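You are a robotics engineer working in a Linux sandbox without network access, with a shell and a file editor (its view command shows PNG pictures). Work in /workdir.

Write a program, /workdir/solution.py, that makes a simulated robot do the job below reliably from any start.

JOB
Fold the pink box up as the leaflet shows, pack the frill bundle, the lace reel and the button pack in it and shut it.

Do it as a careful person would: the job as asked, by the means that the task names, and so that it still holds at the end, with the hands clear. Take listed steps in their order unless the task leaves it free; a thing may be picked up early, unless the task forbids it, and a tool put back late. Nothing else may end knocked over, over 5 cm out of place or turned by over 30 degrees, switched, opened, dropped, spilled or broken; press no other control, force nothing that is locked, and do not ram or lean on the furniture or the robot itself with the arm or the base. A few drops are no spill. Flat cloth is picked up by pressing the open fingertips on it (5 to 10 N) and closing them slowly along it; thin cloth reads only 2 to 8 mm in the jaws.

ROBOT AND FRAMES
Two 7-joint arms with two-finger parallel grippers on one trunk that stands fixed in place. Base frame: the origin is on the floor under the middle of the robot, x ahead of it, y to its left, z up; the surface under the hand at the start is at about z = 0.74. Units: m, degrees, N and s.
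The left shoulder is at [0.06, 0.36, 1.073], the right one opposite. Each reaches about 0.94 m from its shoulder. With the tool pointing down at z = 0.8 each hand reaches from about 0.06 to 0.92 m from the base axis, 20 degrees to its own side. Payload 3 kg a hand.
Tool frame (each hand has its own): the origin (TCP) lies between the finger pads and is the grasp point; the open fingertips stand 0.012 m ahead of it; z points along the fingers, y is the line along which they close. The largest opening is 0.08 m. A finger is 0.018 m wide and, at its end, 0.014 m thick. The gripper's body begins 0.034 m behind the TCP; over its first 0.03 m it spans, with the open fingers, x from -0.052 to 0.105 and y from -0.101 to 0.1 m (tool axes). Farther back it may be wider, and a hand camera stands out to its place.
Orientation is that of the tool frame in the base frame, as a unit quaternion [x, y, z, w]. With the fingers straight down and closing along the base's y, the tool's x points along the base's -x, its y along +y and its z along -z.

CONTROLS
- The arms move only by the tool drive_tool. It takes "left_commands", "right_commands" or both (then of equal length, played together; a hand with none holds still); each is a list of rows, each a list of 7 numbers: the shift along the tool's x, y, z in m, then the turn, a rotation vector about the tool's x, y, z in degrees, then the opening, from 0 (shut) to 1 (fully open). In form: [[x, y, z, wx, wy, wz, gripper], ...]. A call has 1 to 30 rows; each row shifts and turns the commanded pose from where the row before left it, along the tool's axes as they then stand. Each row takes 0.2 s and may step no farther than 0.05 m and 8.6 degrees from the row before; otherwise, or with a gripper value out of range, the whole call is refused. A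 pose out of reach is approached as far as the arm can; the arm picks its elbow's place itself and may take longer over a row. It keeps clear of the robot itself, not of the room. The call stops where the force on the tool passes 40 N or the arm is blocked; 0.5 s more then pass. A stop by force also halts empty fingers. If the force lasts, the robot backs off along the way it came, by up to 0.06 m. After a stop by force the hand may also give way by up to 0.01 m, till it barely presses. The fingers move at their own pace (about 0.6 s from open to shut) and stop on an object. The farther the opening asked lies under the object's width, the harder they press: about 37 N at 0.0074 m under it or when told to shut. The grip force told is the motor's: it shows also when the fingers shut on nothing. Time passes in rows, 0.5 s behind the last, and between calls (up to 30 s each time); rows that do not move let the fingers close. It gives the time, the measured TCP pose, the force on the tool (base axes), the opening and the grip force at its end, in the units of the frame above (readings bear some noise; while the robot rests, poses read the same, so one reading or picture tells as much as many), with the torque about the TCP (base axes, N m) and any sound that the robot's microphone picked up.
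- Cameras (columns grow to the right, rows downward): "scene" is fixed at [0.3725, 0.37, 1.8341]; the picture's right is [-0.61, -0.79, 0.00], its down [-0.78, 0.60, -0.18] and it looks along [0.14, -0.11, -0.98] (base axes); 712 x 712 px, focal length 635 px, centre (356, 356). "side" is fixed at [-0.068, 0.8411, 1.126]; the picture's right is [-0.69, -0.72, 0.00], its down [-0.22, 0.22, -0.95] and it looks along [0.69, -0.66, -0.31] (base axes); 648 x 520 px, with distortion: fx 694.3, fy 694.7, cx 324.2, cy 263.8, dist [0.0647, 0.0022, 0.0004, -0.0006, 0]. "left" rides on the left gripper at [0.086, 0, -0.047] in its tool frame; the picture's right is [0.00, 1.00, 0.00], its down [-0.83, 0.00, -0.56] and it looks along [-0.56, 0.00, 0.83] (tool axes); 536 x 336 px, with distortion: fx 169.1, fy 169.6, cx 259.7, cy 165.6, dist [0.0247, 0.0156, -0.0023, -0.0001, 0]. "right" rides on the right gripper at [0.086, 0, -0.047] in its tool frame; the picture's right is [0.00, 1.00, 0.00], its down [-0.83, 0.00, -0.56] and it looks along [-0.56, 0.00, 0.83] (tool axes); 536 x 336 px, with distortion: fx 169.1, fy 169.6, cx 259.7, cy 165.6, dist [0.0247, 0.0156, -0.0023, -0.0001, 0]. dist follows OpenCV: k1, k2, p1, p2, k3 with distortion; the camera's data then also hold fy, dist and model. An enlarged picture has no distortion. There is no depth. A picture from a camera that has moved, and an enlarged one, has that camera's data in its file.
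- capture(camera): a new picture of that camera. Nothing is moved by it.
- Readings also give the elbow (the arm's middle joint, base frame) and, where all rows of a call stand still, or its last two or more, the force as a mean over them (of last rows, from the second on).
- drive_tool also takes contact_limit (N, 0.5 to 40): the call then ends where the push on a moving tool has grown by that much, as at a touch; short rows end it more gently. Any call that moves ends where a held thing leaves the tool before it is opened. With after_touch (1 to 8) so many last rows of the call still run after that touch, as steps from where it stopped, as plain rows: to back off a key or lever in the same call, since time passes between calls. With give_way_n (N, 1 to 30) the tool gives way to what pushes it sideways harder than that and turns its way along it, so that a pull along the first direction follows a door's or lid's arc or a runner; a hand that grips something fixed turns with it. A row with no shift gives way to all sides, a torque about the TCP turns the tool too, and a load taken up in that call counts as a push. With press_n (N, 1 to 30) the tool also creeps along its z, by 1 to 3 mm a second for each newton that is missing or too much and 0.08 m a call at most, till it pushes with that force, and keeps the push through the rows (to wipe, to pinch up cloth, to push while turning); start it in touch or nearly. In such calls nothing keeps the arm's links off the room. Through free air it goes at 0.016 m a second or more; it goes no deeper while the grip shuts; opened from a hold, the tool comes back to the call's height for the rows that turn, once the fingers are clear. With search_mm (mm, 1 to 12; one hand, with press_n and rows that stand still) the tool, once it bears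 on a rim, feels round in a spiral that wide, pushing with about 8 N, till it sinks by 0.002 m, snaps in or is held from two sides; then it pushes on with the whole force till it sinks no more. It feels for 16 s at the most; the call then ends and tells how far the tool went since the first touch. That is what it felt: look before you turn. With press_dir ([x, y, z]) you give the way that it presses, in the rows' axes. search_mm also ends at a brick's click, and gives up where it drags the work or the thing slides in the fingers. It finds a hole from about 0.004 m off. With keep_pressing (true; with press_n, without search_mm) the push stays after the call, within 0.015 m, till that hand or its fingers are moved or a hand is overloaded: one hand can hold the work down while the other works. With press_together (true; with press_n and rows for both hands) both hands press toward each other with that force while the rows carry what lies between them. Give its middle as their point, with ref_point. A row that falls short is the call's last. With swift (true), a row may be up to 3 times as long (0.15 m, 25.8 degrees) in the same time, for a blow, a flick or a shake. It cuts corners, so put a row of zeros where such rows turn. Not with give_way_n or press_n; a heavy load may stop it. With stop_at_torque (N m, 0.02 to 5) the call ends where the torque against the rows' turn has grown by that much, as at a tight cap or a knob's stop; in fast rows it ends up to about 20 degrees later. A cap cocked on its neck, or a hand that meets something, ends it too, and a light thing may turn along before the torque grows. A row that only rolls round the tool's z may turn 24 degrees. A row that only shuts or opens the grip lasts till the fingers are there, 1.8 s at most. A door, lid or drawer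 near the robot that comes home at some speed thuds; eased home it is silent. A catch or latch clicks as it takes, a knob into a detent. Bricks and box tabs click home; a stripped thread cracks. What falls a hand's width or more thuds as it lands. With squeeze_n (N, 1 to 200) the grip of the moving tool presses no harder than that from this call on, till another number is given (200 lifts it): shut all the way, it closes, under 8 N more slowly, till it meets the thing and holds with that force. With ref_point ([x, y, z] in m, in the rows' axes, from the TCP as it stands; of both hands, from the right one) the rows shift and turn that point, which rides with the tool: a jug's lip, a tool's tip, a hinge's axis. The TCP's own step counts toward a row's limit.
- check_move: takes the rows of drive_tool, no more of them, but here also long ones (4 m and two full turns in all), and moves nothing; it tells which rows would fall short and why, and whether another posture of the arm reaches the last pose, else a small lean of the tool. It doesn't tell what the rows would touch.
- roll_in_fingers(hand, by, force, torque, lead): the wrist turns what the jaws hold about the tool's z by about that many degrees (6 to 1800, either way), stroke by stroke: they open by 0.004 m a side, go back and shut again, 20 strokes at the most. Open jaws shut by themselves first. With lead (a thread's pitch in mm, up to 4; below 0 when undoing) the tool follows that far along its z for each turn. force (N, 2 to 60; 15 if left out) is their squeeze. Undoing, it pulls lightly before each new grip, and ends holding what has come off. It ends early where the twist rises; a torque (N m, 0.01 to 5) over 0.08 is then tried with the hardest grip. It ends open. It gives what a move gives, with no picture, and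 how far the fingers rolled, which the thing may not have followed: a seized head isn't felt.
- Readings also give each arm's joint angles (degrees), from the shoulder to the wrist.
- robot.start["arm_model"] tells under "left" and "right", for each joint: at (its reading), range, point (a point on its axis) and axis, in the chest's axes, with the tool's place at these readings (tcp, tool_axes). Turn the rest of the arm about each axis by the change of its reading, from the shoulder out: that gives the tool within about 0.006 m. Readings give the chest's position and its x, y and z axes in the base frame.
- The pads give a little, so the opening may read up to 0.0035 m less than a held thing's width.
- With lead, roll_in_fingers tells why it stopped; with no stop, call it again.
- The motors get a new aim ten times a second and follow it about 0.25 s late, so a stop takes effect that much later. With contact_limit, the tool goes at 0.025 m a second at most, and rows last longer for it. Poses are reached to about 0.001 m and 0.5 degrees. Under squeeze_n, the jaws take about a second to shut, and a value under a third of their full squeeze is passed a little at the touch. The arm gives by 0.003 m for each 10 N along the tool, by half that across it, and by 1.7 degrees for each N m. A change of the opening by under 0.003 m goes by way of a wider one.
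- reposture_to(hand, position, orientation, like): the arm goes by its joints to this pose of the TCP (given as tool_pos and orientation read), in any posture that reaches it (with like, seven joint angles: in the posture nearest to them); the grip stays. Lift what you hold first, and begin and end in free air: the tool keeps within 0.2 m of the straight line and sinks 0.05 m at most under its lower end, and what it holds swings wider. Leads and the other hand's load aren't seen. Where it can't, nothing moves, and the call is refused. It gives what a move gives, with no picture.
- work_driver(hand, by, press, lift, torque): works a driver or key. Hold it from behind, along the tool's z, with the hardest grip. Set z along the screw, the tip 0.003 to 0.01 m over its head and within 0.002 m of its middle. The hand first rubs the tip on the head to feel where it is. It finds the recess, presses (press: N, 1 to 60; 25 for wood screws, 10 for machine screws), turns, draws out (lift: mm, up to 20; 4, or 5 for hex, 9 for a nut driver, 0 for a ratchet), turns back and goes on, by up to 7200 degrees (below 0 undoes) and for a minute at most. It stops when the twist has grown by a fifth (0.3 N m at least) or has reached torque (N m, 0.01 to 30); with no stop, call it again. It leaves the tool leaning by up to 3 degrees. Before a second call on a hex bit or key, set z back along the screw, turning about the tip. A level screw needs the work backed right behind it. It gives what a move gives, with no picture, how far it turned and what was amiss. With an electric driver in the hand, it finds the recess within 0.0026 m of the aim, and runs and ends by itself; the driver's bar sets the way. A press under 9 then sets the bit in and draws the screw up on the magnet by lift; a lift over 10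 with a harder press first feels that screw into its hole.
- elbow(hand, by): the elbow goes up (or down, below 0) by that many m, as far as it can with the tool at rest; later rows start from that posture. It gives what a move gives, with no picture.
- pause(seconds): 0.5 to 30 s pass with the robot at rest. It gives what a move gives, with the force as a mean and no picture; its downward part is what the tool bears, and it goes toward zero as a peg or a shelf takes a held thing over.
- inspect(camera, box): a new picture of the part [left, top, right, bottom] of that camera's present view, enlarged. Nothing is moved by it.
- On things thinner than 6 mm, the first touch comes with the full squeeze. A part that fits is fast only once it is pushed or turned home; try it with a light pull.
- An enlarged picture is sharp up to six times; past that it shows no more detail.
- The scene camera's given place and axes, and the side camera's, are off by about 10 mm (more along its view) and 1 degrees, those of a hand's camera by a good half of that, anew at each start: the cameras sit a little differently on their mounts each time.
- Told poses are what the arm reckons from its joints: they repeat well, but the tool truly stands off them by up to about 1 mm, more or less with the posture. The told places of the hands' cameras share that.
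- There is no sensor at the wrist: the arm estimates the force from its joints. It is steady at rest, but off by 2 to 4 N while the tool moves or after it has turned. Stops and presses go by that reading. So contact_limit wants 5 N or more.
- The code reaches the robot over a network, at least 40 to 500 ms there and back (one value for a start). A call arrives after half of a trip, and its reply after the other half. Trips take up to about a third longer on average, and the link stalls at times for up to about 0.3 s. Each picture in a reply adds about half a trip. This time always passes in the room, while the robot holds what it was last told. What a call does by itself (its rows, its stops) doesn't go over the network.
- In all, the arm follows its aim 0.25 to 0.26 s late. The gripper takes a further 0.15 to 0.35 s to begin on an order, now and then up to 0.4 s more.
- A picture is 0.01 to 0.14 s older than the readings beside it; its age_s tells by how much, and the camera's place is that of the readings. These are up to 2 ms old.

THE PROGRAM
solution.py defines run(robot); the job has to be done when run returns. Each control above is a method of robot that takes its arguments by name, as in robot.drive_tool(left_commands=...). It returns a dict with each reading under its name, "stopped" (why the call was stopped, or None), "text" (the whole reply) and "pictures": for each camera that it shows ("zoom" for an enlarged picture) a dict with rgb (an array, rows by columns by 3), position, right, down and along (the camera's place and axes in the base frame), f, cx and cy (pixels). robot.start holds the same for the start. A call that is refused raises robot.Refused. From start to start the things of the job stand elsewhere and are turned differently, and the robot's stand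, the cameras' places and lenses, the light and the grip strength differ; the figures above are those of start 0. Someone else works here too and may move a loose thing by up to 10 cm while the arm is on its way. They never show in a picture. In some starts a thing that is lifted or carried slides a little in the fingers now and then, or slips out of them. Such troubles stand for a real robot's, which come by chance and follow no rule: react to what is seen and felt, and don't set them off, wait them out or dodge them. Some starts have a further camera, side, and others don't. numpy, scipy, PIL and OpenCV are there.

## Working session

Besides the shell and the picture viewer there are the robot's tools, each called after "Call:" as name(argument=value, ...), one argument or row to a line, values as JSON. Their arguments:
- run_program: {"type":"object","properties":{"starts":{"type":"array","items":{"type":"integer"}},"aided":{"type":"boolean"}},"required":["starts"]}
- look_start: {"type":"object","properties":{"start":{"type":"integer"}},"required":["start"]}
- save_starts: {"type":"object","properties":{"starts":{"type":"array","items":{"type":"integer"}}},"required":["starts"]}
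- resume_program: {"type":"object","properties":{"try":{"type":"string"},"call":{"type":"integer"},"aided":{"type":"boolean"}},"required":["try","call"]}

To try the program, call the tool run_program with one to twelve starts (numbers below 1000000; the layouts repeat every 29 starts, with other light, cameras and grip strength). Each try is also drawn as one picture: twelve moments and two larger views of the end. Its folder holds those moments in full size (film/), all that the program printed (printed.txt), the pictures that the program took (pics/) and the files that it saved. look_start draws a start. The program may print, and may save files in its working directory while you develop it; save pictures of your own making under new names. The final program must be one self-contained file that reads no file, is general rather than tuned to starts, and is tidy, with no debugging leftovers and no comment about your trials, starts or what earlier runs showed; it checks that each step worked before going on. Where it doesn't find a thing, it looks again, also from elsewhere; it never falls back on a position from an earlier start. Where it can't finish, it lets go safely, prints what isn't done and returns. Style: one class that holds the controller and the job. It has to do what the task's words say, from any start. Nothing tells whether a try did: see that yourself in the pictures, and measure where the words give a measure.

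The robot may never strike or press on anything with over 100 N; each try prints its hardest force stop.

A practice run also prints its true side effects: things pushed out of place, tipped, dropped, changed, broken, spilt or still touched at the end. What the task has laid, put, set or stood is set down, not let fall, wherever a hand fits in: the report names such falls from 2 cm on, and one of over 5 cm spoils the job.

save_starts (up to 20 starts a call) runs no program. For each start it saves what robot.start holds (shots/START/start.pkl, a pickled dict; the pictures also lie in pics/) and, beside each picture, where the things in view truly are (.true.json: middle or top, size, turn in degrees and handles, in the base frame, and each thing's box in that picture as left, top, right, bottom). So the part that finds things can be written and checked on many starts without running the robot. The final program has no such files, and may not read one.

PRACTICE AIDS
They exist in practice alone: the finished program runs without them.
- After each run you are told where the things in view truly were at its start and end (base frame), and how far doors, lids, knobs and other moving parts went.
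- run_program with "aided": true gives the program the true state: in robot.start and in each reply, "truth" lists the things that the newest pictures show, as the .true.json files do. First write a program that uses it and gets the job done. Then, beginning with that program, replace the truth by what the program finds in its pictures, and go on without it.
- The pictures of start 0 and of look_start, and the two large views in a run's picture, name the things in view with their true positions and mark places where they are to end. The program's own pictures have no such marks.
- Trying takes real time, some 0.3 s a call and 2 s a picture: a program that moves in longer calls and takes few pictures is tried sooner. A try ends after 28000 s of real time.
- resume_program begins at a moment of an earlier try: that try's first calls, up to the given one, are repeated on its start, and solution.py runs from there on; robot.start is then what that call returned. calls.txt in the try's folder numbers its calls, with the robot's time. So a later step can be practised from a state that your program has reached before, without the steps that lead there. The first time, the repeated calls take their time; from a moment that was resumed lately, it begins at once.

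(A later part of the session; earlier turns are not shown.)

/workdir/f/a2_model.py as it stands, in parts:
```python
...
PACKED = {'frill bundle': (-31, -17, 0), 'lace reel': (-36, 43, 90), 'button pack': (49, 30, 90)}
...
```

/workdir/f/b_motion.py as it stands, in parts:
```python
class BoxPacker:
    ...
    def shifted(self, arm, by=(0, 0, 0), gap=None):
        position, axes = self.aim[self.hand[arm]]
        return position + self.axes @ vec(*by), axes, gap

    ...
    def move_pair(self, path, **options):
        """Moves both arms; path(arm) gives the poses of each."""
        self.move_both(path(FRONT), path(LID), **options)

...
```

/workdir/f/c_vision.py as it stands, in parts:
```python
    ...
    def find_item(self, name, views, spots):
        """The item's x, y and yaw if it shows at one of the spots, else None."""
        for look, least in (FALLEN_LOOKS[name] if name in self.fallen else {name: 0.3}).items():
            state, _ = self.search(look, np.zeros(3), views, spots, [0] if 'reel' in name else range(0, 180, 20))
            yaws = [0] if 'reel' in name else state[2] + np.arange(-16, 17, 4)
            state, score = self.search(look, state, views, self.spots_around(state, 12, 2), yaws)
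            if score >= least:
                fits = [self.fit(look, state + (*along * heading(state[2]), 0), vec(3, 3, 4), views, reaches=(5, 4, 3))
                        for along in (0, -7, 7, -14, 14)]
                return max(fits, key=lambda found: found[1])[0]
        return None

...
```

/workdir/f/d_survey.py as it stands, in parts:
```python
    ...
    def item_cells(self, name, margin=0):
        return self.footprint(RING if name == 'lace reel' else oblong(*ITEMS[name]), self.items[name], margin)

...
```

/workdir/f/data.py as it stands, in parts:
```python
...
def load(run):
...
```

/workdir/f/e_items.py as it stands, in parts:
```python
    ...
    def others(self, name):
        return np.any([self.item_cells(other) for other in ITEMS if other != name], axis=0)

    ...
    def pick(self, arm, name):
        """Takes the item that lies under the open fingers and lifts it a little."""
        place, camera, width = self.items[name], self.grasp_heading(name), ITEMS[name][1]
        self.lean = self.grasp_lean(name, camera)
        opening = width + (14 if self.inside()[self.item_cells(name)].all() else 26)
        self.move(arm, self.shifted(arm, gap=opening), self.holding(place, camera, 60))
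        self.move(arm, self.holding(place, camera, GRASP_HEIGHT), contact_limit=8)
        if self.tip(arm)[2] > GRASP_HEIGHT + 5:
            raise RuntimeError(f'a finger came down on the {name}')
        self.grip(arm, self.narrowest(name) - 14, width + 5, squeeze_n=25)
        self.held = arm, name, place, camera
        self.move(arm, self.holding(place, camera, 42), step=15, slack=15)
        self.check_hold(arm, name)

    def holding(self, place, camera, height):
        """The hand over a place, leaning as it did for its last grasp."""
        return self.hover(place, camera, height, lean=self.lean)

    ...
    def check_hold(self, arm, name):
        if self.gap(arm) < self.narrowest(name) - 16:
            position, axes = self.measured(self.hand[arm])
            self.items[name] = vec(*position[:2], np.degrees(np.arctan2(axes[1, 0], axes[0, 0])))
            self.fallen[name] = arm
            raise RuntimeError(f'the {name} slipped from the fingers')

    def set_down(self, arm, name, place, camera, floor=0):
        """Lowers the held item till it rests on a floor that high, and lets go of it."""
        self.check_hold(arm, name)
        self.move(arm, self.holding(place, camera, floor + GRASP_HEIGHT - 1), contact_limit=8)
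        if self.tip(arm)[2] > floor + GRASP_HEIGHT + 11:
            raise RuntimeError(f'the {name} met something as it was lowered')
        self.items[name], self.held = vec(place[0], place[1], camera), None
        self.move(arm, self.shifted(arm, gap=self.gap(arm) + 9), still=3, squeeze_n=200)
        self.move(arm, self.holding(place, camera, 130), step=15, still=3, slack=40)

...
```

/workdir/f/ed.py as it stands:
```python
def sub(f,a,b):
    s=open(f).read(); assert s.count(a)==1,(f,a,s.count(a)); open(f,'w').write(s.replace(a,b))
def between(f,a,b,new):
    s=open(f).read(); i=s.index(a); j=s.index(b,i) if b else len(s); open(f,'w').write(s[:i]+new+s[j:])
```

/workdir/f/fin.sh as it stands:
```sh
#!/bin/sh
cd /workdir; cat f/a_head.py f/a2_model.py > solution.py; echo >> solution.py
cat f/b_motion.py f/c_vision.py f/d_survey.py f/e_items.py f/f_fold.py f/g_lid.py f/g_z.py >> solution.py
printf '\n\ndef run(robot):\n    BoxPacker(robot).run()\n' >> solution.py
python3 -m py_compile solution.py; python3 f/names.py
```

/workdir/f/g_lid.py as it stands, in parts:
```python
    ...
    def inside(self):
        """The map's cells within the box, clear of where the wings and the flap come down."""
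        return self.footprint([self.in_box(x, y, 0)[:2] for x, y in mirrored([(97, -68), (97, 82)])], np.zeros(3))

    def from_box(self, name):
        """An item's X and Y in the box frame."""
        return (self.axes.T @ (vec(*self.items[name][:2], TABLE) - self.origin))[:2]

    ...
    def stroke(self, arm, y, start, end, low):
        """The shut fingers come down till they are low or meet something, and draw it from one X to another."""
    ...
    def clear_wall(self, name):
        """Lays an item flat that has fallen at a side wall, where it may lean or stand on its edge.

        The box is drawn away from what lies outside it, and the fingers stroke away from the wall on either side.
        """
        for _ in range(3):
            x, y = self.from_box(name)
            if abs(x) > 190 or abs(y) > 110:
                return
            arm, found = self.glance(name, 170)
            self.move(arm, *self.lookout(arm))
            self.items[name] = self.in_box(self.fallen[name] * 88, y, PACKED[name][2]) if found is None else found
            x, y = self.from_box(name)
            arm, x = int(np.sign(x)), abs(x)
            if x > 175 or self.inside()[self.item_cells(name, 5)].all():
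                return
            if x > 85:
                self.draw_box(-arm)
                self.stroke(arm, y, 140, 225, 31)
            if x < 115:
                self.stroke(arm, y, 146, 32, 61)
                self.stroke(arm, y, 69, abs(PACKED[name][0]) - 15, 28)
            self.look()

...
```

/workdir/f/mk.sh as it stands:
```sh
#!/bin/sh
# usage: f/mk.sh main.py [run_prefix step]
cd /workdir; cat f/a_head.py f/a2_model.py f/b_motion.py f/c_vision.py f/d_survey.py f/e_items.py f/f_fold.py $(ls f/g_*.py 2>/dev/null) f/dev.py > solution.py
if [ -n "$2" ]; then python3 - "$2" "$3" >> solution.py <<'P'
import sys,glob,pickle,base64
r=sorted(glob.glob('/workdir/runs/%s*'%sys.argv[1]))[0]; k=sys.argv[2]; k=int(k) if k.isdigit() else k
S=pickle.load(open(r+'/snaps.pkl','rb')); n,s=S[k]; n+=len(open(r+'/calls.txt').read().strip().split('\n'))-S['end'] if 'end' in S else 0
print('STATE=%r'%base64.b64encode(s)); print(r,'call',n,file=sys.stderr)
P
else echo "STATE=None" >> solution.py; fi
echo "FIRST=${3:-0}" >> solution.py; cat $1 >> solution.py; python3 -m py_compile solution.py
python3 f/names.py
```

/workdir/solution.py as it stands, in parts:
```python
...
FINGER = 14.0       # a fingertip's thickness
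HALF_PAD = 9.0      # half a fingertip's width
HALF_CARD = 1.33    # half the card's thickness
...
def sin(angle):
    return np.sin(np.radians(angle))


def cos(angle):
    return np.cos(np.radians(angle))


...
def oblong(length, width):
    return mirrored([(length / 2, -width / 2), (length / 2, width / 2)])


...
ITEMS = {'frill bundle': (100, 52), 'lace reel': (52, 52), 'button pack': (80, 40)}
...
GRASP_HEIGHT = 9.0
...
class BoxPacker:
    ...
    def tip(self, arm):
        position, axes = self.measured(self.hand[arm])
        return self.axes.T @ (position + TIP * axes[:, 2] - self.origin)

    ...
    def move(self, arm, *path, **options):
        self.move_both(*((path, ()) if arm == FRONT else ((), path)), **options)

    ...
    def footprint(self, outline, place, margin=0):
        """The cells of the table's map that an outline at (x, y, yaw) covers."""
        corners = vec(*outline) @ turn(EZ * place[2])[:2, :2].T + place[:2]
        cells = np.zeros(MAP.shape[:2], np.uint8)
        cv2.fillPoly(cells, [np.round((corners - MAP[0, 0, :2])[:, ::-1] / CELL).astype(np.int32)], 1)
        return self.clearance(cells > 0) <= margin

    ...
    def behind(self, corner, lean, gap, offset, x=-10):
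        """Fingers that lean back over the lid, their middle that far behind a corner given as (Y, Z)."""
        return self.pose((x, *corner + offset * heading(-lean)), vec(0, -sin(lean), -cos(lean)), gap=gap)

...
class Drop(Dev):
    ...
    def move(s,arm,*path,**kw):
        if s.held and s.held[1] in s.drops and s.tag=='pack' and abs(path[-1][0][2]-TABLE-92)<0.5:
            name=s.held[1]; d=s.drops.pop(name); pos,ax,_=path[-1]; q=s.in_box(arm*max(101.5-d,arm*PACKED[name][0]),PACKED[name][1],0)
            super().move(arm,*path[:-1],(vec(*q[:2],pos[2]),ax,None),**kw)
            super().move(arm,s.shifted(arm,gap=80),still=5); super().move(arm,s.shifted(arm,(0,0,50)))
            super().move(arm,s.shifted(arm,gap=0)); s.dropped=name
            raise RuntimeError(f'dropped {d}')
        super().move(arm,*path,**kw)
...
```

```bash
cd /workdir; python3 - <<'P'
import pickle,numpy as np,glob
for d in sorted(glob.glob('/workdir/runs/126_*')):
    T=pickle.load(open(d+'/trace.pkl','rb'))
    for n,k,tag,r in T:
        if r.get('stopped') and 'as much as was asked' in r['stopped']:
            h='left' if 'left hand' in r['stopped'] else 'right'
            g=r.get(h+'_finger_gap'); z=r[h+'_tool_pos'][2]*1000-752
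            if g>0.03 and z>14: print(d[-8:],tag,n,h,np.round(np.array(r[h+'_tool_pos'])*1000-(0,0,752)),g,r[h+'_contact_force'],r['stopped'][:20])
P
sed -n 15,40p f/a2_model.py
```

```text
start100 18 567 right [516. -59.  54.] 0.0657 [1.1, 0.4, 0.6] stopped in row 1 (ri
start100 19 649 left [512.  55.  23.] 0.0539 [-0.1, 2.1, 2.6] stopped in row 2 (le
_start87 17 415 right [477. -14.  60.] 0.0799 [0.1, -0.6, 0.0] stopped in row 1 (ri
_start88 19 492 right [511. -59.  36.] 0.0538 [-0.9, 2.2, 0.5] stopped in row 2 (ri
_start91 18 493 right [525. -58.  54.] 0.066 [-1.6, 0.2, 1.6] stopped in row 1 (ri
_start91 19 591 left [516.   4.  22.] 0.054 [0.4, 2.0, -1.0] stopped in row 2 (le
_start93 17 405 right [494. -18.  56.] 0.0798 [-0.7, 0.4, 0.5] stopped in row 1 (ri
_start93 17 458 right [494. -18.  56.] 0.0798 [1.6, 0.0, 1.8] stopped in row 1 (ri
_start93 17 511 right [495. -18.  37.] 0.08 [1.4, -1.3, 1.6] stopped in row 2 (ri
_start93 17 564 right [492. -19.  56.] 0.08 [-0.4, -1.5, 0.2] stopped in row 1 (ri
_start93 17 617 right [493. -18.  55.] 0.08 [0.4, 0.7, 1.7] stopped in row 1 (ri
_start93 17 670 right [492. -18.  55.] 0.08 [-0.2, -0.5, 1.3] stopped in row 1 (ri
_start94 18 551 right [527. -50.  36.] 0.066 [-0.6, 0.9, 1.4] stopped in row 2 (ri
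_start94 19 696 left [517.  53.  23.] 0.0657 [-0.4, 0.3, 3.5] stopped in row 2 (le
_start94 19 741 left [485. 139.  23.] 0.054 [0.5, -0.3, -0.9] stopped in row 2 (le
_start95 18 499 left [499.  12.  55.] 0.066 [-0.8, -0.6, 0.2] stopped in row 1 (le
_start95 19 585 left [467. 125.  23.] 0.054 [0.7, 0.8, -0.3] stopped in row 2 (le
_start99 17 431 right [462. -56.  21.] 0.066 [0.4, -3.7, 0.8] stopped in row 2 (ri
_start99 19 538 right [517. -62.  54.] 0.054 [0.5, -0.9, 2.6] stopped in row 1 (ri
def blank_panels():
    """Each panel of the flat blank: its parent, a point on its crease, the way out from there, its outline."""
    panels = {
        'base': (None, (0, 0), (0, 0), mirrored([(101.5, -81.5), (101.5, 81.5)])),
        'front wall': ('base', (0, -81.5), (0, -1), mirrored([(103, -134.5), (103, -81.5)])),
        'wall top': ('front wall', (0, -134.5), (0, -1), mirrored([(99, -141.3), (99, -134.5)])),
        'inner wall': ('wall top', (0, -141.3), (0, -1), mirrored(
            [(38, -194), (39, -197), (72.5, -197), (73.5, -194), (95.7, -194), (99, -141.3)])),
        'back wall': ('base', (0, 81.5), (0, 1), mirrored([(101.2, 81.5), (101.2, 134.7)])),
        'lid': ('back wall', (0, 134.7), (0, 1), mirrored([(98, 134.7), (98, 287.7)])),
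        'flap': ('lid', (0, 287.7), (0, 1), mirrored([(92.6, 287.7), (80.6, 332)])),
    }
    wing = [(97.2, 141), (106.7, 142.7), (113.7, 147.5), (125, 158.7), (133.7, 172.5),
            (142.5, 189.7), (142.5, 262.5), (97.2, 281)]
    wall = [(101.5, -79.6), (154.7, -79.6), (154.7, 77), (101.5, 77)]
    ear = [(105, 78.3), (105, 138.5), (142.9, 138.5), (152.9, 118.5), (152.9, 78.3)]
    for side in (FAR, NEAR):
        panels['side', side] = 'base', (side * 101.5, 0), (side, 0), vec(*wall) * (side, 1)
        panels['wing', side] = 'lid', (side * 97.2, 0), (side, 0), vec(*wing) * (side, 1)
        for end in (FRONT, LID):
            panels['ear', side, end] = ('side', side), (0, end * 78.3), (0, end), vec(*ear) * (side, end) - (0, 1.3)
    return panels


def spaced(outline, spacing):
    """Points along a closed outline, its corners among them."""
```

```bash
cd /workdir/f; cp -r ../f ../w/f_bak6; cat > e.py <<'P'
from ed import *
sub('c_vision.py','''        """The item's x, y and yaw if it shows at one of the spots, else None."""
''','''        """The item's x, y and yaw if it shows at one of those spots that are on the table, else None."""
        spots = spots[spots[:, 0] > self.edge + 10]
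''')
sub('e_items.py','''        opening = width + (14 if self.inside()[self.item_cells(name)].all() else 26)
''','''        opening = width + (14 if np.abs(self.from_box(name)).max() < 90 else 26)
''')
sub('g_lid.py','''                self.stroke(arm, y, 69, abs(PACKED[name][0]) - 15, 28)
''','''                self.stroke(arm, y, 69, 69 - np.clip(x - abs(PACKED[name][0]), 20, 50), 20)
''')
P
python3 e.py; cat m4.py; cd ..; f/mk.sh f/m4.py 117_start81 17
```

```text
class Drop(Dev):
    drops={}
    def item(s,name,tag):
        s.robot.capture(camera='scene'); T=s.robot.T[name]; p=s.axes.T@(np.multiply(T['centre'],1000)-s.origin)
        t=f"{name[:1]}({p[0]:.0f},{p[1]:.0f},{p[2]:.0f})t{T.get('tilt')}"
        if t!=getattr(s,'lastt',0): print(t,end=' ')
        s.lastt=t
    def move(s,arm,*path,**kw):
        if s.held and s.held[1] in s.drops and s.tag=='pack' and abs(path[-1][0][2]-TABLE-92)<0.5:
            name=s.held[1]; d=s.drops.pop(name); pos,ax,_=path[-1]; q=s.in_box(arm*max(101.5-d,arm*PACKED[name][0]),PACKED[name][1],0)
            super().move(arm,*path[:-1],(vec(*q[:2],pos[2]),ax,None),**kw)
            super().move(arm,s.shifted(arm,gap=80),still=5); super().move(arm,s.shifted(arm,(0,0,50)))
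            super().move(arm,s.shifted(arm,gap=0)); s.dropped=name
            raise RuntimeError(f'dropped {d}')
        super().move(arm,*path,**kw)
    def look(s,*l):
        v=super().look(*l)
        if getattr(s,'dropped',0): s.item(s.dropped,'look')
        return v
    def draw_box(s,arm):
        print('DRAW',end=' '); super().draw_box(arm)
    def stroke(s,arm,y,a,b,low):
        super().stroke(arm,y,a,b,low); t=s.tip(arm); print(f'S{a:.0f}>{abs(t[0]):.0f}z{t[2]:.0f}',end=' ')
    def pick(s,arm,name):
        try: super().pick(arm,name)
        except RuntimeError as e: print('PICK:',e,end=' '); raise
    def find_box(s,views,loose):
        s.log[-1]['loose']=list(loose); return BoxPacker.find_box(s,views,loose)
    def pack(s,name):
        super().pack(name); s.dropped=None
def run(robot):
    d=Drop(robot,STATE); d.drops=dict(zip(ITEMS,DROPS)); d.play(FIRST,20)
undefined DROPS 1600
/workdir/runs/117_start81 call 343
```

```bash
cd /workdir; echo "DROPS=(46,29,24); TRIES=3" >> solution.py
```

```text
(no output)
```

Call:
resume_program(
  try="117_start81",
  call=343,
  aided=true,
)

```text
start 81: the program ran to its end; ended at 1338 s after 334 calls; force stops 0; side effects: box lace was dropped, not set down; frill bundle was let fall 5 cm into its place; lace reel was let fall 7 cm into its place; button pack was let fall 5 cm into its place; picture: runs/127_start81/film.png
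truly, at the start (base frame, m): pink box middle [0.513, 0.079, 0.741], turned -178.0 degrees; frill bundle middle [0.502, 0.461, 0.75], turned 171.0 degrees; pink box inside top [0.513, 0.077, 0.743], turned -178.0 degrees; lace reel middle [0.406, -0.344, 0.75], turned 88.0 degrees; button pack middle [0.568, -0.331, 0.75], turned 93.0 degrees; pink box lid flap middle [0.526, -0.231, 0.741], turned to 0.0 degrees (shut 90.0, open 0.0); pink box wall top middle [0.507, 0.217, 0.741], turned to -0.0 degrees (shut 90.0, open 0.0); pink box inner wall middle [0.506, 0.246, 0.741], turned to -0.0 degrees (shut 90.0, open 0.0); pink box front wall middle [0.508, 0.187, 0.741], turned to -0.0 degrees (shut 90.0, open 0.0); pink box left front ear middle [0.636, 0.192, 0.741], turned to -0.0 degrees (shut 90.0, open 0.0); pink box lid middle [0.522, -0.132, 0.741], turned to 0.0 degrees (shut 90.0, open 0.0); pink box right lid wing middle [0.404, -0.14, 0.741], turned to 0.0 degrees (shut 90.0, open 0.0); pink box left lid wing middle [0.639, -0.131, 0.741], turned to 0.0 degrees (shut 90.0, open 0.0); pink box right front ear middle [0.38, 0.181, 0.741], turned to -0.0 degrees (shut 90.0, open 0.0); pink box left side middle [0.641, 0.084, 0.741], turned to 0.0 degrees (shut 90.0, open 0.0); box leaflet middle [0.806, 0.107, 0.873], turned -85.0 degrees
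truly, at the end (base frame, m): pink box middle [0.486, 0.075, 0.741], turned -89.0 degrees; frill bundle middle [0.469, 0.113, 0.753], turned 92.0 degrees; pink box inside top [0.487, 0.075, 0.743], turned -89.0 degrees; lace reel middle [0.53, 0.009, 0.753], turned 88.0 degrees; button pack middle [0.516, 0.0, 0.773], turned 2.0 degrees; pink box right lid wing middle [0.67, -0.021, 0.831], turned to 85.7 degrees (shut 90.0, open 0.0); pink box right back ear middle [0.568, 0.003, 0.769], turned to 83.8 degrees (shut 90.0, open 0.0); pink box right side middle [0.487, -0.027, 0.768], turned to 88.7 degrees (shut 90.0, open 0.0); pink box right front ear middle [0.408, 0.001, 0.769], turned to 89.6 degrees (shut 90.0, open 0.0); pink box lid middle [0.676, 0.077, 0.812], turned to -1.6 degrees (shut 90.0, open 0.0); pink box back wall middle [0.589, 0.076, 0.756], turned to 33.8 degrees (shut 90.0, open 0.0); pink box wall top middle [0.407, 0.073, 0.795], turned to 80.8 degrees (shut 90.0, open 0.0); pink box lid flap middle [0.739, 0.078, 0.874], turned to 61.7 degrees (shut 90.0, open 0.0); pink box inner wall middle [0.411, 0.074, 0.77], turned to 98.4 degrees (shut 90.0, open 0.0); pink box front wall middle [0.404, 0.073, 0.768], turned to 89.5 degrees (shut 90.0, open 0.0); pink box left back ear middle [0.565, 0.148, 0.768], turned to 85.5 degrees (shut 90.0, open 0.0)
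truly, parts that move: pink box lid flap turns from 90 (shut) to 0 (open) degrees: 0 at the start, 0 to 61.8 on the way, 61.7 at the end; pink box wall top turns from 90 (shut) to 0 (open) degrees: -0 at the start, -0 to 80.8 on the way, 80.8 at the end; pink box inner wall turns from 90 (shut) to 0 (open) degrees: -0 at the start, -0 to 98.4 on the way, 98.4 at the end; pink box front wall turns from 90 (shut) to 0 (open) degrees: -0 at the start, -0 to 89.5 on the way, 89.5 at the end; pink box left front ear turns from 90 (shut) to 0 (open) degrees: -0 at the start, -0 to -0 on the way, -0 at the end; pink box lid turns from 90 (shut) to 0 (open) degrees: 0 at the start, -1.6 to 0.1 on the way, -1.6 at the end; pink box right lid wing turns from 90 (shut) to 0 (open) degrees: 0 at the start, 0 to 85.8 on the way, 85.7 at the end; pink box left lid wing turns from 90 (shut) to 0 (open) degrees: 0 at the start, 0 to 88.4 on the way, 88.3 at the end
17; Trying again, as dropped 46.
Nothing was put back, as the frill bundle slipped from the fingers.
f(-55,-19,32)t28 S146>32z61 S69>34z23 f(-48,-19,13)t0   frill z121 e[ 0.3 -9.  -0.2]
f(-40,-17,13)t0 18; Trying again, as dropped 29.
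Nothing was put back, as the lace reel slipped from the fingers.
l(73,41,13)t0 S146>32z61 S69>33z23 S146>32z61 S69>35z23 l(72,41,13)t0 S146>33z60 S69>36z23 l(72,40,13)t0 PICK: a finger came down on the lace reel l(71,40,13)t0 19; Trying again, as dropped 24.
Nothing was put back, as the button pack slipped from the fingers.
b(77,29,33)t0 S146>32z61 S69>52z43 b(78,28,33)t0 S146>32z60 S69>47z43 b(76,28,33)t0 S146>32z60 S69>50z43   butto z120 e[ 8.6 -2.3 -5.4]
PICK: a finger came down on the button pack Trying again, as a finger came down on the button pack.
b(78,29,33)t0 b(77,28,33)t0 S146>33z61 S69>42z43 b(77,27,33)t0 S146>32z60 S69>50z43 S146>32z61 S69>45z43 b(76,27,33)t0   butto z121 e[ 7.7 -5.5 -1.9]
  butto z121 e[ 7.5 -5.2 -2. ]
  butto z121 e[31.  -4.7 -1.9]
FAILED the button pack does not lie where it is seen
t 1338.3 calls 334 =90 eNb=84 |0,-2 y0 t0
```

```bash
cd /workdir/f; cat > e.py <<'P'
from ed import *
sub('g_lid.py','''                self.stroke(arm, y, 69, 69 - np.clip(x - abs(PACKED[name][0]), 20, 50), 20)
''','''                self.stroke(arm, y, 69, abs(PACKED[name][0]) - 15, 28)
''')
sub('e_items.py','''        """Lowers the held item till it rests on a floor that high, and lets go of it."""
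        self.check_hold(arm, name)
        self.move(arm, self.holding(place, camera, floor + GRASP_HEIGHT - 1), contact_limit=8)
        if self.tip(arm)[2] > floor + GRASP_HEIGHT + 11:
''','''        """Lowers the held item till it rests on a floor that high or on an item known to lie there, and lets go."""
        self.check_hold(arm, name)
        stacked = self.others(name)[self.footprint(oblong(*ITEMS[name]), (*place[:2], camera), 5)].any()
        self.move(arm, self.holding(place, camera, floor + GRASP_HEIGHT - 1), contact_limit=8)
        if self.tip(arm)[2] > floor + GRASP_HEIGHT + (26 if stacked else 11):
''')
P
python3 e.py; cd ..; f/fin.sh; wc -l solution.py; awk 'length>120' solution.py | head; python3 -m pyflakes solution.py 2>/dev/null | head; sed -n 1,50p solution.py; cp solution.py w/final_v2.py
```

```text
1465 solution.py
            count = int(np.ceil(max(np.linalg.norm(target - position) / step, np.linalg.norm(spin) / swing, 0.5) - 1e-6))
        self.move_pair(lambda each: [self.shifted(each, (each * out, 0, up)) for out, up in ((6, 12), (15, 100))], step=20)
            finger = HALF_CARD + FINGER * abs(behind[0]) + HALF_PAD * abs(behind[1]) + 18 * sin(lean) * max(0, cos(angle))
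"""Folds the pink mailer box, packs frill bundle, lace reel and button pack in it and shuts it.

Lengths are in mm and angles in degrees. Poses of the fingertips are given in the box frame: its
origin lies on the table under the middle of the box's base, X points toward the robot, Y toward
the lid and Z up. The arm at the front wall's end is FRONT, the one at the lid's end is LID.
"""
import re

import cv2
import numpy as np
from scipy import ndimage
from scipy.spatial.transform import Rotation

EX, EY, EZ = np.eye(3)
ARMS = FRONT, LID = -1, 1
SIDES = FAR, NEAR = -1, 1
HANDS = ('left', 'right')
TABLE = 740.0       # height of the table's top
TIP = 12.0          # from the TCP to the fingertips
FINGER = 14.0       # a fingertip's thickness
HALF_PAD = 9.0      # half a fingertip's width
HALF_CARD = 1.33    # half the card's thickness
UPRIGHT = 90, 26    # the angles of back wall and lid when the lid has just passed upright
TRIES = 7           # for each step of the job


def sin(angle):
    return np.sin(np.radians(angle))


def cos(angle):
    return np.cos(np.radians(angle))


def vec(*values):
    return np.array(values, float)


def turn(rotation_vector):
    return Rotation.from_rotvec(rotation_vector, degrees=True).as_matrix()


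def turn_between(first, second):
    return Rotation.from_matrix(first.T @ second).as_rotvec(degrees=True)


def wrap(angle, period=360.0):
    return (angle + period / 2) % period - period / 2
```

```bash
cd /workdir/f; grep -n -B3 -A3 "18 \* sin(lean) \* max" f_fold.py e_items.py; grep -n -B3 "(6, 12), (15, 100)" *.py | grep -v "^t[0-9]\|^e.py"
```

```text
f_fold.py-150-        def at(angle, rise=0):
f_fold.py-151-            along, behind = vec(-side * sin(angle), arm * cos(angle)), vec(side * cos(angle), arm * sin(angle))
f_fold.py-152-            lean = np.interp(angle, (-18, 30), (14, 0)) if side == FAR else 16
f_fold.py:153:            finger = HALF_CARD + FINGER * abs(behind[0]) + HALF_PAD * abs(behind[1]) + 18 * sin(lean) * max(0, cos(angle))
f_fold.py-154-            place = vec(side * 101.5, arm * 78.3) + 40 * along + finger * behind
f_fold.py-155-            return self.pose((*place, 35 + rise), vec(side * sin(lean), -arm * sin(14), -1), arm * EY, 0)
f_fold.py-156-
f_fold.py-78-
f_fold.py-79-    def leave_panel(self, kind, arm, expected, least):
f_fold.py-80-        """Takes the hands off a side wall or wing and checks the angle at which it stays."""
f_fold.py:81:        self.move_pair(lambda each: [self.shifted(each, (each * out, 0, up)) for out, up in ((6, 12), (15, 100))], step=20)
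```

```bash
cd /workdir/f; cat > e.py <<'P'
from ed import *
sub('f_fold.py','''            finger = HALF_CARD + FINGER * abs(behind[0]) + HALF_PAD * abs(behind[1]) + 18 * sin(lean) * max(0, cos(angle))
''','''            finger = HALF_CARD + FINGER * abs(behind[0]) + HALF_PAD * abs(behind[1])
            finger += 18 * sin(lean) * max(0, cos(angle))
''')
sub('f_fold.py','''        self.move_pair(lambda each: [self.shifted(each, (each * out, 0, up)) for out, up in ((6, 12), (15, 100))], step=20)
''','''        self.move_pair(lambda each: [self.shifted(each, (each * out, 0, up)) for out, up in ((6, 12), (15, 100))],
                       step=20)
''')
sub('b_motion.py','''            count = int(np.ceil(max(np.linalg.norm(target - position) / step, np.linalg.norm(spin) / swing, 0.5) - 1e-6))
''','''            rows = max(np.linalg.norm(target - position) / step, np.linalg.norm(spin) / swing, 0.5)
            count = int(np.ceil(rows - 1e-6))
''')
P
python3 e.py; cd ..; f/fin.sh; awk 'length>120' solution.py | wc -l; grep -n "#" solution.py | grep -v -- "-----" | cut -c1-170; tail -5 solution.py; cp solution.py w/final_v2.py
```

```text
0
18:TABLE = 740.0       # height of the table's top
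19:TIP = 12.0          # from the TCP to the fingertips
20:FINGER = 14.0       # a fingertip's thickness
21:HALF_PAD = 9.0      # half a fingertip's width
22:HALF_CARD = 1.33    # half the card's thickness
23:UPRIGHT = 90, 26    # the angles of back wall and lid when the lid has just passed upright
24:TRIES = 7           # for each step of the job
123:# Panels that come in pairs: X of the crease, width, and Y of the place where the fingers work on them.
125:# The table that the blank needs while it is slid and while it is folded.
129:# The items' length and width, their outlines at two heights, and their X, Y and yaw in the box.
139:# How an item may look once it has fallen, and how well a picture has to match each of these looks.
145:# The left shoulder, and the distances from it between which the fingers can grasp straight down.
149:# A hand camera's place in its tool frame.
152:# How far a camera may sit off its told mount, and a flat blank off its rough fit.
156:# The table as a grid of cells, in the base frame.
        print('The box is folded, packed and shut.')


def run(robot):
    BoxPacker(robot).run()
```

Call:
run_program(
  starts=[2006,2007,2008,2009,2010,2011,2012,2013,2014,2015,2016,2017],
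)

```text
start 2006: the program ran to its end; ended at 1001 s after 466 calls; force stops 0; side effects: none; picture: runs/128_start2006/film.png
truly, at the start (base frame, m): pink box middle [0.501, 0.164, 0.741], turned 175.0 degrees; frill bundle middle [0.463, 0.423, 0.75], turned -59.0 degrees; pink box inside top [0.501, 0.162, 0.743], turned 175.0 degrees; lace reel middle [0.442, -0.303, 0.75], turned 168.0 degrees; button pack middle [0.609, -0.188, 0.75], turned -98.0 degrees; pink box wall top middle [0.514, 0.302, 0.741], turned to -0.0 degrees (shut 90.0, open 0.0); pink box inner wall middle [0.516, 0.331, 0.741], turned to -0.0 degrees (shut 90.0, open 0.0); pink box front wall middle [0.511, 0.272, 0.741], turned to -0.0 degrees (shut 90.0, open 0.0); pink box left lid wing middle [0.599, -0.06, 0.741], turned to 0.0 degrees (shut 90.0, open 0.0); pink box lid flap middle [0.473, -0.144, 0.741], turned to 0.0 degrees (shut 90.0, open 0.0); pink box lid middle [0.482, -0.046, 0.741], turned to 0.0 degrees (shut 90.0, open 0.0); pink box right front ear middle [0.384, 0.283, 0.741], turned to -0.0 degrees (shut 90.0, open 0.0); pink box right side middle [0.374, 0.176, 0.741], turned to 0.0 degrees (shut 90.0, open 0.0); pink box left back ear middle [0.619, 0.045, 0.741], turned to 0.0 degrees (shut 90.0, open 0.0); pink box left front ear middle [0.638, 0.26, 0.741], turned to -0.0 degrees (shut 90.0, open 0.0); pink box back wall middle [0.491, 0.056, 0.741], turned to -0.0 degrees (shut 90.0, open 0.0)
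truly, at the end (base frame, m): pink box middle [0.481, 0.033, 0.741], turned -180.0 degrees; frill bundle middle [0.512, 0.05, 0.753], turned -176.0 degrees; pink box inside top [0.481, 0.031, 0.743], turned -180.0 degrees; lace reel middle [0.517, -0.009, 0.753], turned 79.0 degrees; button pack middle [0.433, 0.001, 0.753], turned 91.0 degrees; pink box wall top middle [0.481, 0.111, 0.795], turned to 81.0 degrees (shut 90.0, open 0.0); pink box front wall middle [0.481, 0.115, 0.768], turned to 89.5 degrees (shut 90.0, open 0.0); pink box lid flap middle [0.481, 0.104, 0.772], turned to 89.8 degrees (shut 90.0, open 0.0); pink box inner wall middle [0.481, 0.107, 0.77], turned to 98.2 degrees (shut 90.0, open 0.0); pink box left front ear middle [0.553, 0.112, 0.768], turned to 89.6 degrees (shut 90.0, open 0.0); pink box right front ear middle [0.408, 0.111, 0.768], turned to 89.6 degrees (shut 90.0, open 0.0); pink box lid middle [0.481, 0.028, 0.794], turned to 90.3 degrees (shut 90.0, open 0.0); pink box left lid wing middle [0.579, 0.032, 0.774], turned to 88.0 degrees (shut 90.0, open 0.0); pink box right lid wing middle [0.384, 0.03, 0.774], turned to 87.9 degrees (shut 90.0, open 0.0); pink box left side middle [0.583, 0.033, 0.768], turned to 89.6 degrees (shut 90.0, open 0.0); pink box right side middle [0.38, 0.032, 0.768], turned to 89.3 degrees (shut 90.0, open 0.0)
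truly, parts that move: pink box wall top turns from 90 (shut) to 0 (open) degrees: -0 at the start, -0 to 98.4 on the way, 81 at the end; pink box inner wall turns from 90 (shut) to 0 (open) degrees: -0 at the start, -0 to 109.2 on the way, 98.2 at the end; pink box front wall turns from 90 (shut) to 0 (open) degrees: -0 at the start, -0 to 90.5 on the way, 89.5 at the end; pink box left lid wing turns from 90 (shut) to 0 (open) degrees: 0 at the start, -0.1 to 149.2 on the way, 88 at the end; pink box lid flap turns from 90 (shut) to 0 (open) degrees: 0 at the start, -0.4 to 114 on the way, 89.8 at the end; pink box lid turns from 90 (shut) to 0 (open) degrees: 0 at the start, -2 to 90.3 on the way, 90.3 at the end; pink box right front ear turns from 90 (shut) to 0 (open) degrees: -0 at the start, -21.8 to 143.4 on the way, 89.6 at the end; pink box right side turns from 90 (shut) to 0 (open) degrees: 0 at the start, -0.7 to 145.8 on the way, 89.3 at the end
The box is folded, packed and shut.

start 2007: the program ran to its end; ended at 887 s after 462 calls; force stops 0; side effects: none; picture: runs/128_start2007/film.png
truly, at the start (base frame, m): pink box middle [0.583, 0.063, 0.741], turned 159.0 degrees; frill bundle middle [0.505, 0.394, 0.75], turned -36.0 degrees; pink box inside top [0.582, 0.061, 0.743], turned 159.0 degrees; lace reel middle [0.683, -0.401, 0.75], turned -22.0 degrees; button pack middle [0.737, -0.233, 0.75], turned -60.0 degrees; pink box lid flap middle [0.473, -0.227, 0.741], turned to 0.0 degrees (shut 90.0, open 0.0); pink box left lid wing middle [0.617, -0.179, 0.741], turned to 0.0 degrees (shut 90.0, open 0.0); pink box right front ear middle [0.501, 0.209, 0.741], turned to -0.0 degrees (shut 90.0, open 0.0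); pink box lid middle [0.508, -0.135, 0.741], turned to 0.0 degrees (shut 90.0, open 0.0); pink box front wall middle [0.621, 0.164, 0.741], turned to -0.0 degrees (shut 90.0, open 0.0); pink box wall top middle [0.631, 0.192, 0.741], turned to -0.0 degrees (shut 90.0, open 0.0); pink box inner wall middle [0.642, 0.22, 0.741], turned to -0.0 degrees (shut 90.0, open 0.0); pink box right side middle [0.463, 0.108, 0.741], turned to 0.0 degrees (shut 90.0, open 0.0); pink box left back ear middle [0.664, -0.083, 0.741], turned to 0.0 degrees (shut 90.0, open 0.0); pink box right lid wing middle [0.397, -0.096, 0.741], turned to 0.0 degrees (shut 90.0, open 0.0); pink box back wall middle [0.544, -0.038, 0.741], turned to -0.0 degrees (shut 90.0, open 0.0)
truly, at the end (base frame, m): pink box middle [0.515, 0.034, 0.741], turned -180.0 degrees; frill bundle middle [0.546, 0.051, 0.753], turned 180.0 degrees; pink box inside top [0.515, 0.033, 0.743], turned -180.0 degrees; lace reel middle [0.552, -0.007, 0.753], turned -112.0 degrees; button pack middle [0.465, 0.001, 0.753], turned 91.0 degrees; pink box wall top middle [0.514, 0.113, 0.795], turned to 81.3 degrees (shut 90.0, open 0.0); pink box front wall middle [0.514, 0.116, 0.768], turned to 89.5 degrees (shut 90.0, open 0.0); pink box inner wall middle [0.514, 0.109, 0.769], turned to 97.8 degrees (shut 90.0, open 0.0); pink box lid flap middle [0.514, 0.106, 0.77], turned to 89.4 degrees (shut 90.0, open 0.0); pink box left front ear middle [0.587, 0.113, 0.768], turned to 89.6 degrees (shut 90.0, open 0.0); pink box right front ear middle [0.442, 0.112, 0.768], turned to 89.6 degrees (shut 90.0, open 0.0); pink box lid middle [0.515, 0.029, 0.793], turned to 90.8 degrees (shut 90.0, open 0.0); pink box left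 lid wing middle [0.613, 0.033, 0.773], turned to 88.0 degrees (shut 90.0, open 0.0); pink box right lid wing middle [0.417, 0.032, 0.773], turned to 88.0 degrees (shut 90.0, open 0.0); pink box left side middle [0.617, 0.035, 0.768], turned to 89.6 degrees (shut 90.0, open 0.0); pink box right side middle [0.413, 0.034, 0.768], turned to 89.3 degrees (shut 90.0, open 0.0)
truly, parts that move: pink box lid flap turns from 90 (shut) to 0 (open) degrees: 0 at the start, -1.5 to 110.4 on the way, 89.4 at the end; pink box left lid wing turns from 90 (shut) to 0 (open) degrees: 0 at the start, -0.1 to 148.8 on the way, 88 at the end; pink box right front ear turns from 90 (shut) to 0 (open) degrees: -0 at the start, -19.4 to 144 on the way, 89.6 at the end; pink box lid turns from 90 (shut) to 0 (open) degrees: 0 at the start, -0.7 to 90.8 on the way, 90.8 at the end; pink box front wall turns from 90 (shut) to 0 (open) degrees: -0 at the start, -0 to 90.5 on the way, 89.5 at the end; pink box wall top turns from 90 (shut) to 0 (open) degrees: -0 at the start, -0 to 98.4 on the way, 81.3 at the end; pink box inner wall turns from 90 (shut) to 0 (open) degrees: -0 at the start, -0 to 110.1 on the way, 97.8 at the end; pink box right side turns from 90 (shut) to 0 (open) degrees: 0 at the start, -3.3 to 144.8 on the way, 89.3 at the end
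Trying again, as a side did not stay up.
The box is folded, packed and shut.

start 2008: the program ran to its end; ended at 956 s after 447 calls; force stops 0; side effects: none; picture: runs/128_start2008/film.png
truly, at the start (base frame, m): pink box middle [0.57, 0.013, 0.741], turned -178.0 degrees; frill bundle middle [0.475, 0.329, 0.75], turned -22.0 degrees; pink box inside top [0.57, 0.012, 0.743], turned -178.0 degrees; lace reel middle [0.471, -0.384, 0.75], turned 48.0 degrees; button pack middle [0.427, -0.512, 0.75], turned 110.0 degrees; pink box lid flap middle [0.579, -0.296, 0.741], turned to 0.0 degrees (shut 90.0, open 0.0); pink box right front ear middle [0.439, 0.117, 0.741], turned to -0.0 degrees (shut 90.0, open 0.0); pink box right side middle [0.442, 0.01, 0.741], turned to 0.0 degrees (shut 90.0, open 0.0); pink box right lid wing middle [0.459, -0.205, 0.741], turned to 0.0 degrees (shut 90.0, open 0.0); pink box front wall middle [0.567, 0.122, 0.741], turned to -0.0 degrees (shut 90.0, open 0.0); pink box lid middle [0.576, -0.198, 0.741], turned to 0.0 degrees (shut 90.0, open 0.0); pink box wall top middle [0.566, 0.151, 0.741], turned to -0.0 degrees (shut 90.0, open 0.0); pink box inner wall middle [0.565, 0.181, 0.741], turned to -0.0 degrees (shut 90.0, open 0.0); pink box right back ear middle [0.445, -0.098, 0.741], turned to 0.0 degrees (shut 90.0, open 0.0); pink box back wall middle [0.573, -0.095, 0.741], turned to -0.0 degrees (shut 90.0, open 0.0); pink box left lid wing middle [0.694, -0.198, 0.741], turned to 0.0 degrees (shut 90.0, open 0.0)
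truly, at the end (base frame, m): pink box middle [0.48, 0.033, 0.741], turned -179.0 degrees; frill bundle middle [0.511, 0.05, 0.753], turned -174.0 degrees; pink box inside top [0.48, 0.031, 0.743], turned -179.0 degrees; lace reel middle [0.518, -0.009, 0.753], turned -42.0 degrees; button pack middle [0.432, 0.002, 0.753], turned -89.0 degrees; pink box wall top middle [0.48, 0.111, 0.795], turned to 80.3 degrees (shut 90.0, open 0.0); pink box front wall middle [0.479, 0.115, 0.768], turned to 89.5 degrees (shut 90.0, open 0.0); pink box inner wall middle [0.48, 0.107, 0.77], turned to 98.8 degrees (shut 90.0, open 0.0); pink box lid flap middle [0.48, 0.104, 0.771], turned to 89.1 degrees (shut 90.0, open 0.0); pink box right front ear middle [0.407, 0.11, 0.768], turned to 89.6 degrees (shut 90.0, open 0.0); pink box left front ear middle [0.552, 0.112, 0.768], turned to 89.6 degrees (shut 90.0, open 0.0); pink box lid middle [0.48, 0.028, 0.794], turned to 91.0 degrees (shut 90.0, open 0.0); pink box left lid wing middle [0.578, 0.032, 0.773], turned to 88.6 degrees (shut 90.0, open 0.0); pink box right lid wing middle [0.383, 0.03, 0.773], turned to 88.0 degrees (shut 90.0, open 0.0); pink box left side middle [0.582, 0.034, 0.768], turned to 89.7 degrees (shut 90.0, open 0.0); pink box right side middle [0.379, 0.032, 0.768], turned to 89.3 degrees (shut 90.0, open 0.0)
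truly, parts that move: pink box lid flap turns from 90 (shut) to 0 (open) degrees: 0 at the start, -0.6 to 111.4 on the way, 89.1 at the end; pink box right front ear turns from 90 (shut) to 0 (open) degrees: -0 at the start, -17.7 to 143.3 on the way, 89.6 at the end; pink box right side turns from 90 (shut) to 0 (open) degrees: 0 at the start, -0.1 to 144.1 on the way, 89.3 at the end; pink box right lid wing turns from 90 (shut) to 0 (open) degrees: 0 at the start, -0.1 to 147.9 on the way, 88 at the end; pink box front wall turns from 90 (shut) to 0 (open) degrees: -0 at the start, -0 to 90.5 on the way, 89.5 at the end; pink box lid turns from 90 (shut) to 0 (open) degrees: 0 at the start, -1.2 to 91 on the way, 91 at the end; pink box wall top turns from 90 (shut) to 0 (open) degrees: -0 at the start, -0 to 98.2 on the way, 80.3 at the end; pink box inner wall turns from 90 (shut) to 0 (open) degrees: -0 at the start, -0 to 111.6 on the way, 98.8 at the end
The box is folded, packed and shut.

start 2009: the program ran to its end; ended at 912 s after 474 calls; force stops 0; side effects: none; picture: runs/128_start2009/film.png
truly, at the start (base frame, m): pink box middle [0.456, 0.122, 0.741], turned -170.0 degrees; frill bundle middle [0.57, 0.399, 0.75], turned 8.0 degrees; pink box inside top [0.456, 0.121, 0.743], turned -170.0 degrees; lace reel middle [0.532, -0.313, 0.75], turned 151.0 degrees; button pack middle [0.334, -0.263, 0.75], turned 169.0 degrees; pink box lid flap middle [0.508, -0.183, 0.741], turned to 0.0 degrees (shut 90.0, open 0.0); pink box lid middle [0.491, -0.086, 0.741], turned to 0.0 degrees (shut 90.0, open 0.0); pink box left lid wing middle [0.608, -0.07, 0.741], turned to 0.0 degrees (shut 90.0, open 0.0); pink box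 inner wall middle [0.428, 0.287, 0.741], turned to -0.0 degrees (shut 90.0, open 0.0); pink box wall top middle [0.433, 0.259, 0.741], turned to -0.0 degrees (shut 90.0, open 0.0); pink box front wall middle [0.438, 0.229, 0.741], turned to -0.0 degrees (shut 90.0, open 0.0); pink box left front ear middle [0.564, 0.25, 0.741], turned to -0.0 degrees (shut 90.0, open 0.0); pink box right lid wing middle [0.376, -0.109, 0.741], turned to 0.0 degrees (shut 90.0, open 0.0); pink box back wall middle [0.474, 0.016, 0.741], turned to -0.0 degrees (shut 90.0, open 0.0); pink box left back ear middle [0.6, 0.038, 0.741], turned to 0.0 degrees (shut 90.0, open 0.0); pink box right front ear middle [0.312, 0.207, 0.741], turned to -0.0 degrees (shut 90.0, open 0.0)
truly, at the end (base frame, m): pink box middle [0.456, 0.032, 0.741], turned -180.0 degrees; frill bundle middle [0.487, 0.049, 0.753], turned 180.0 degrees; pink box inside top [0.456, 0.03, 0.743], turned -180.0 degrees; lace reel middle [0.493, -0.013, 0.753], turned 2.0 degrees; button pack middle [0.407, 0.002, 0.753], turned 91.0 degrees; pink box wall top middle [0.456, 0.11, 0.795], turned to 81.1 degrees (shut 90.0, open 0.0); pink box front wall middle [0.456, 0.113, 0.768], turned to 89.5 degrees (shut 90.0, open 0.0); pink box inner wall middle [0.456, 0.106, 0.769], turned to 98.0 degrees (shut 90.0, open 0.0); pink box lid flap middle [0.456, 0.103, 0.771], turned to 89.3 degrees (shut 90.0, open 0.0); pink box right front ear middle [0.383, 0.11, 0.768], turned to 89.6 degrees (shut 90.0, open 0.0); pink box left front ear middle [0.528, 0.11, 0.768], turned to 89.6 degrees (shut 90.0, open 0.0); pink box lid middle [0.456, 0.026, 0.794], turned to 90.9 degrees (shut 90.0, open 0.0); pink box right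 lid wing middle [0.359, 0.029, 0.773], turned to 88.0 degrees (shut 90.0, open 0.0); pink box left lid wing middle [0.554, 0.03, 0.773], turned to 88.0 degrees (shut 90.0, open 0.0); pink box right side middle [0.354, 0.031, 0.768], turned to 89.3 degrees (shut 90.0, open 0.0); pink box left side middle [0.558, 0.032, 0.768], turned to 89.5 degrees (shut 90.0, open 0.0)
truly, parts that move: pink box lid flap turns from 90 (shut) to 0 (open) degrees: 0 at the start, -0.5 to 111.6 on the way, 89.3 at the end; pink box lid turns from 90 (shut) to 0 (open) degrees: 0 at the start, -1.5 to 90.9 on the way, 90.9 at the end; pink box left lid wing turns from 90 (shut) to 0 (open) degrees: 0 at the start, -0.1 to 150.1 on the way, 88 at the end; pink box inner wall turns from 90 (shut) to 0 (open) degrees: -0 at the start, -0 to 109.5 on the way, 98 at the end; pink box wall top turns from 90 (shut) to 0 (open) degrees: -0 at the start, -0 to 98.2 on the way, 81.1 at the end; pink box front wall turns from 90 (shut) to 0 (open) degrees: -0 at the start, -0 to 90.5 on the way, 89.5 at the end; pink box left front ear turns from 90 (shut) to 0 (open) degrees: -0 at the start, -27.9 to 145 on the way, 89.6 at the end; pink box right lid wing turns from 90 (shut) to 0 (open) degrees: 0 at the start, -0.1 to 145.6 on the way, 88 at the end
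The box is folded, packed and shut.

start 2010: the program ran to its end; ended at 1058 s after 494 calls; force stops 0; side effects: none; picture: runs/128_start2010/film.png
truly, at the start (base frame, m): pink box middle [0.565, 0.156, 0.741], turned 149.0 degrees; frill bundle middle [0.526, 0.456, 0.75], turned -107.0 degrees; pink box inside top [0.564, 0.155, 0.743], turned 149.0 degrees; lace reel middle [0.509, -0.227, 0.75], turned 30.0 degrees; button pack middle [0.643, -0.34, 0.75], turned -81.0 degrees; pink box right front ear middle [0.512, 0.315, 0.741], turned to -0.0 degrees (shut 90.0, open 0.0); pink box left lid wing middle [0.554, -0.088, 0.741], turned to 0.0 degrees (shut 90.0, open 0.0); pink box right side middle [0.456, 0.223, 0.741], turned to 0.0 degrees (shut 90.0, open 0.0); pink box left back ear middle [0.618, -0.002, 0.741], turned to 0.0 degrees (shut 90.0, open 0.0); pink box front wall middle [0.621, 0.249, 0.741], turned to -0.0 degrees (shut 90.0, open 0.0); pink box wall top middle [0.637, 0.274, 0.741], turned to -0.0 degrees (shut 90.0, open 0.0); pink box right back ear middle [0.4, 0.131, 0.741], turned to 0.0 degrees (shut 90.0, open 0.0); pink box inner wall middle [0.652, 0.299, 0.741], turned to -0.0 degrees (shut 90.0, open 0.0); pink box lid middle [0.455, -0.024, 0.741], turned to -0.0 degrees (shut 90.0, open 0.0); pink box lid flap middle [0.404, -0.108, 0.741], turned to 0.0 degrees (shut 90.0, open 0.0); pink box back wall middle [0.509, 0.064, 0.741], turned to -0.0 degrees (shut 90.0, open 0.0)
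truly, at the end (base frame, m): pink box middle [0.514, 0.036, 0.741], turned -179.0 degrees; frill bundle middle [0.548, 0.053, 0.753], turned 1.0 degrees; pink box inside top [0.514, 0.035, 0.743], turned -179.0 degrees; lace reel middle [0.55, -0.011, 0.753], turned -62.0 degrees; button pack middle [0.465, -0.001, 0.753], turned 91.0 degrees; pink box wall top middle [0.513, 0.115, 0.795], turned to 81.4 degrees (shut 90.0, open 0.0); pink box front wall middle [0.513, 0.118, 0.768], turned to 89.5 degrees (shut 90.0, open 0.0); pink box inner wall middle [0.513, 0.111, 0.769], turned to 97.8 degrees (shut 90.0, open 0.0); pink box lid flap middle [0.513, 0.108, 0.77], turned to 89.2 degrees (shut 90.0, open 0.0); pink box left front ear middle [0.585, 0.115, 0.768], turned to 89.6 degrees (shut 90.0, open 0.0); pink box right front ear middle [0.441, 0.114, 0.768], turned to 89.6 degrees (shut 90.0, open 0.0); pink box lid middle [0.514, 0.031, 0.793], turned to 91.0 degrees (shut 90.0, open 0.0); pink box left lid wing middle [0.611, 0.035, 0.773], turned to 89.0 degrees (shut 90.0, open 0.0); pink box right lid wing middle [0.416, 0.034, 0.773], turned to 88.0 degrees (shut 90.0, open 0.0); pink box left side middle [0.615, 0.037, 0.768], turned to 89.6 degrees (shut 90.0, open 0.0); pink box right side middle [0.412, 0.036, 0.768], turned to 89.3 degrees (shut 90.0, open 0.0)
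truly, parts that move: pink box right front ear turns from 90 (shut) to 0 (open) degrees: -0 at the start, -20.7 to 143.9 on the way, 89.6 at the end; pink box left lid wing turns from 90 (shut) to 0 (open) degrees: 0 at the start, -0.1 to 151.3 on the way, 89 at the end; pink box right side turns from 90 (shut) to 0 (open) degrees: 0 at the start, -3 to 145.4 on the way, 89.3 at the end; pink box left back ear turns from 90 (shut) to 0 (open) degrees: 0 at the start, -26.1 to 144.9 on the way, 89.6 at the end; pink box front wall turns from 90 (shut) to 0 (open) degrees: -0 at the start, -0 to 90.5 on the way, 89.5 at the end; pink box wall top turns from 90 (shut) to 0 (open) degrees: -0 at the start, -0 to 98 on the way, 81.4 at the end; pink box right back ear turns from 90 (shut) to 0 (open) degrees: 0 at the start, -21 to 141.7 on the way, 89.6 at the end; pink box inner wall turns from 90 (shut) to 0 (open) degrees: -0 at the start, -0 to 107.4 on the way, 97.8 at the end
Trying again, as stopped in row 9 (right hand): the held thing left the tool; the commanded pose is now the measured one.
Nothing was put back, as the lace reel slipped from the fingers.
Trying again, as stopped in row 8 (right hand): the held thing left the tool; the commanded pose is now the measured one.
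Nothing was put back, as the button pack slipped from the fingers.
The box is folded, packed and shut.

start 2011: the program ran to its end; ended at 961 s after 453 calls; force stops 1, the hardest at 40 N; side effects: none; picture: runs/128_start2011/film.png
truly, at the start (base frame, m): pink box middle [0.682, 0.025, 0.741], turned 173.0 degrees; frill bundle middle [0.607, 0.262, 0.75], turned -134.0 degrees; pink box inside top [0.682, 0.023, 0.743], turned 173.0 degrees; lace reel middle [0.665, -0.52, 0.75], turned 109.0 degrees; button pack middle [0.507, -0.533, 0.75], turned -63.0 degrees; pink box right side middle [0.555, 0.041, 0.741], turned to 0.0 degrees (shut 90.0, open 0.0); pink box right back ear middle [0.541, -0.066, 0.741], turned to 0.0 degrees (shut 90.0, open 0.0); pink box right front ear middle [0.569, 0.148, 0.741], turned to -0.0 degrees (shut 90.0, open 0.0); pink box back wall middle [0.668, -0.083, 0.741], turned to -0.0 degrees (shut 90.0, open 0.0); pink box front wall middle [0.696, 0.132, 0.741], turned to -0.0 degrees (shut 90.0, open 0.0); pink box right lid wing middle [0.538, -0.173, 0.741], turned to 0.0 degrees (shut 90.0, open 0.0); pink box lid flap middle [0.642, -0.283, 0.741], turned to 0.0 degrees (shut 90.0, open 0.0); pink box wall top middle [0.7, 0.162, 0.741], turned to -0.0 degrees (shut 90.0, open 0.0); pink box inner wall middle [0.703, 0.191, 0.741], turned to -0.0 degrees (shut 90.0, open 0.0); pink box lid middle [0.655, -0.185, 0.741], turned to 0.0 degrees (shut 90.0, open 0.0); pink box left lid wing middle [0.771, -0.203, 0.741], turned to 0.0 degrees (shut 90.0, open 0.0)
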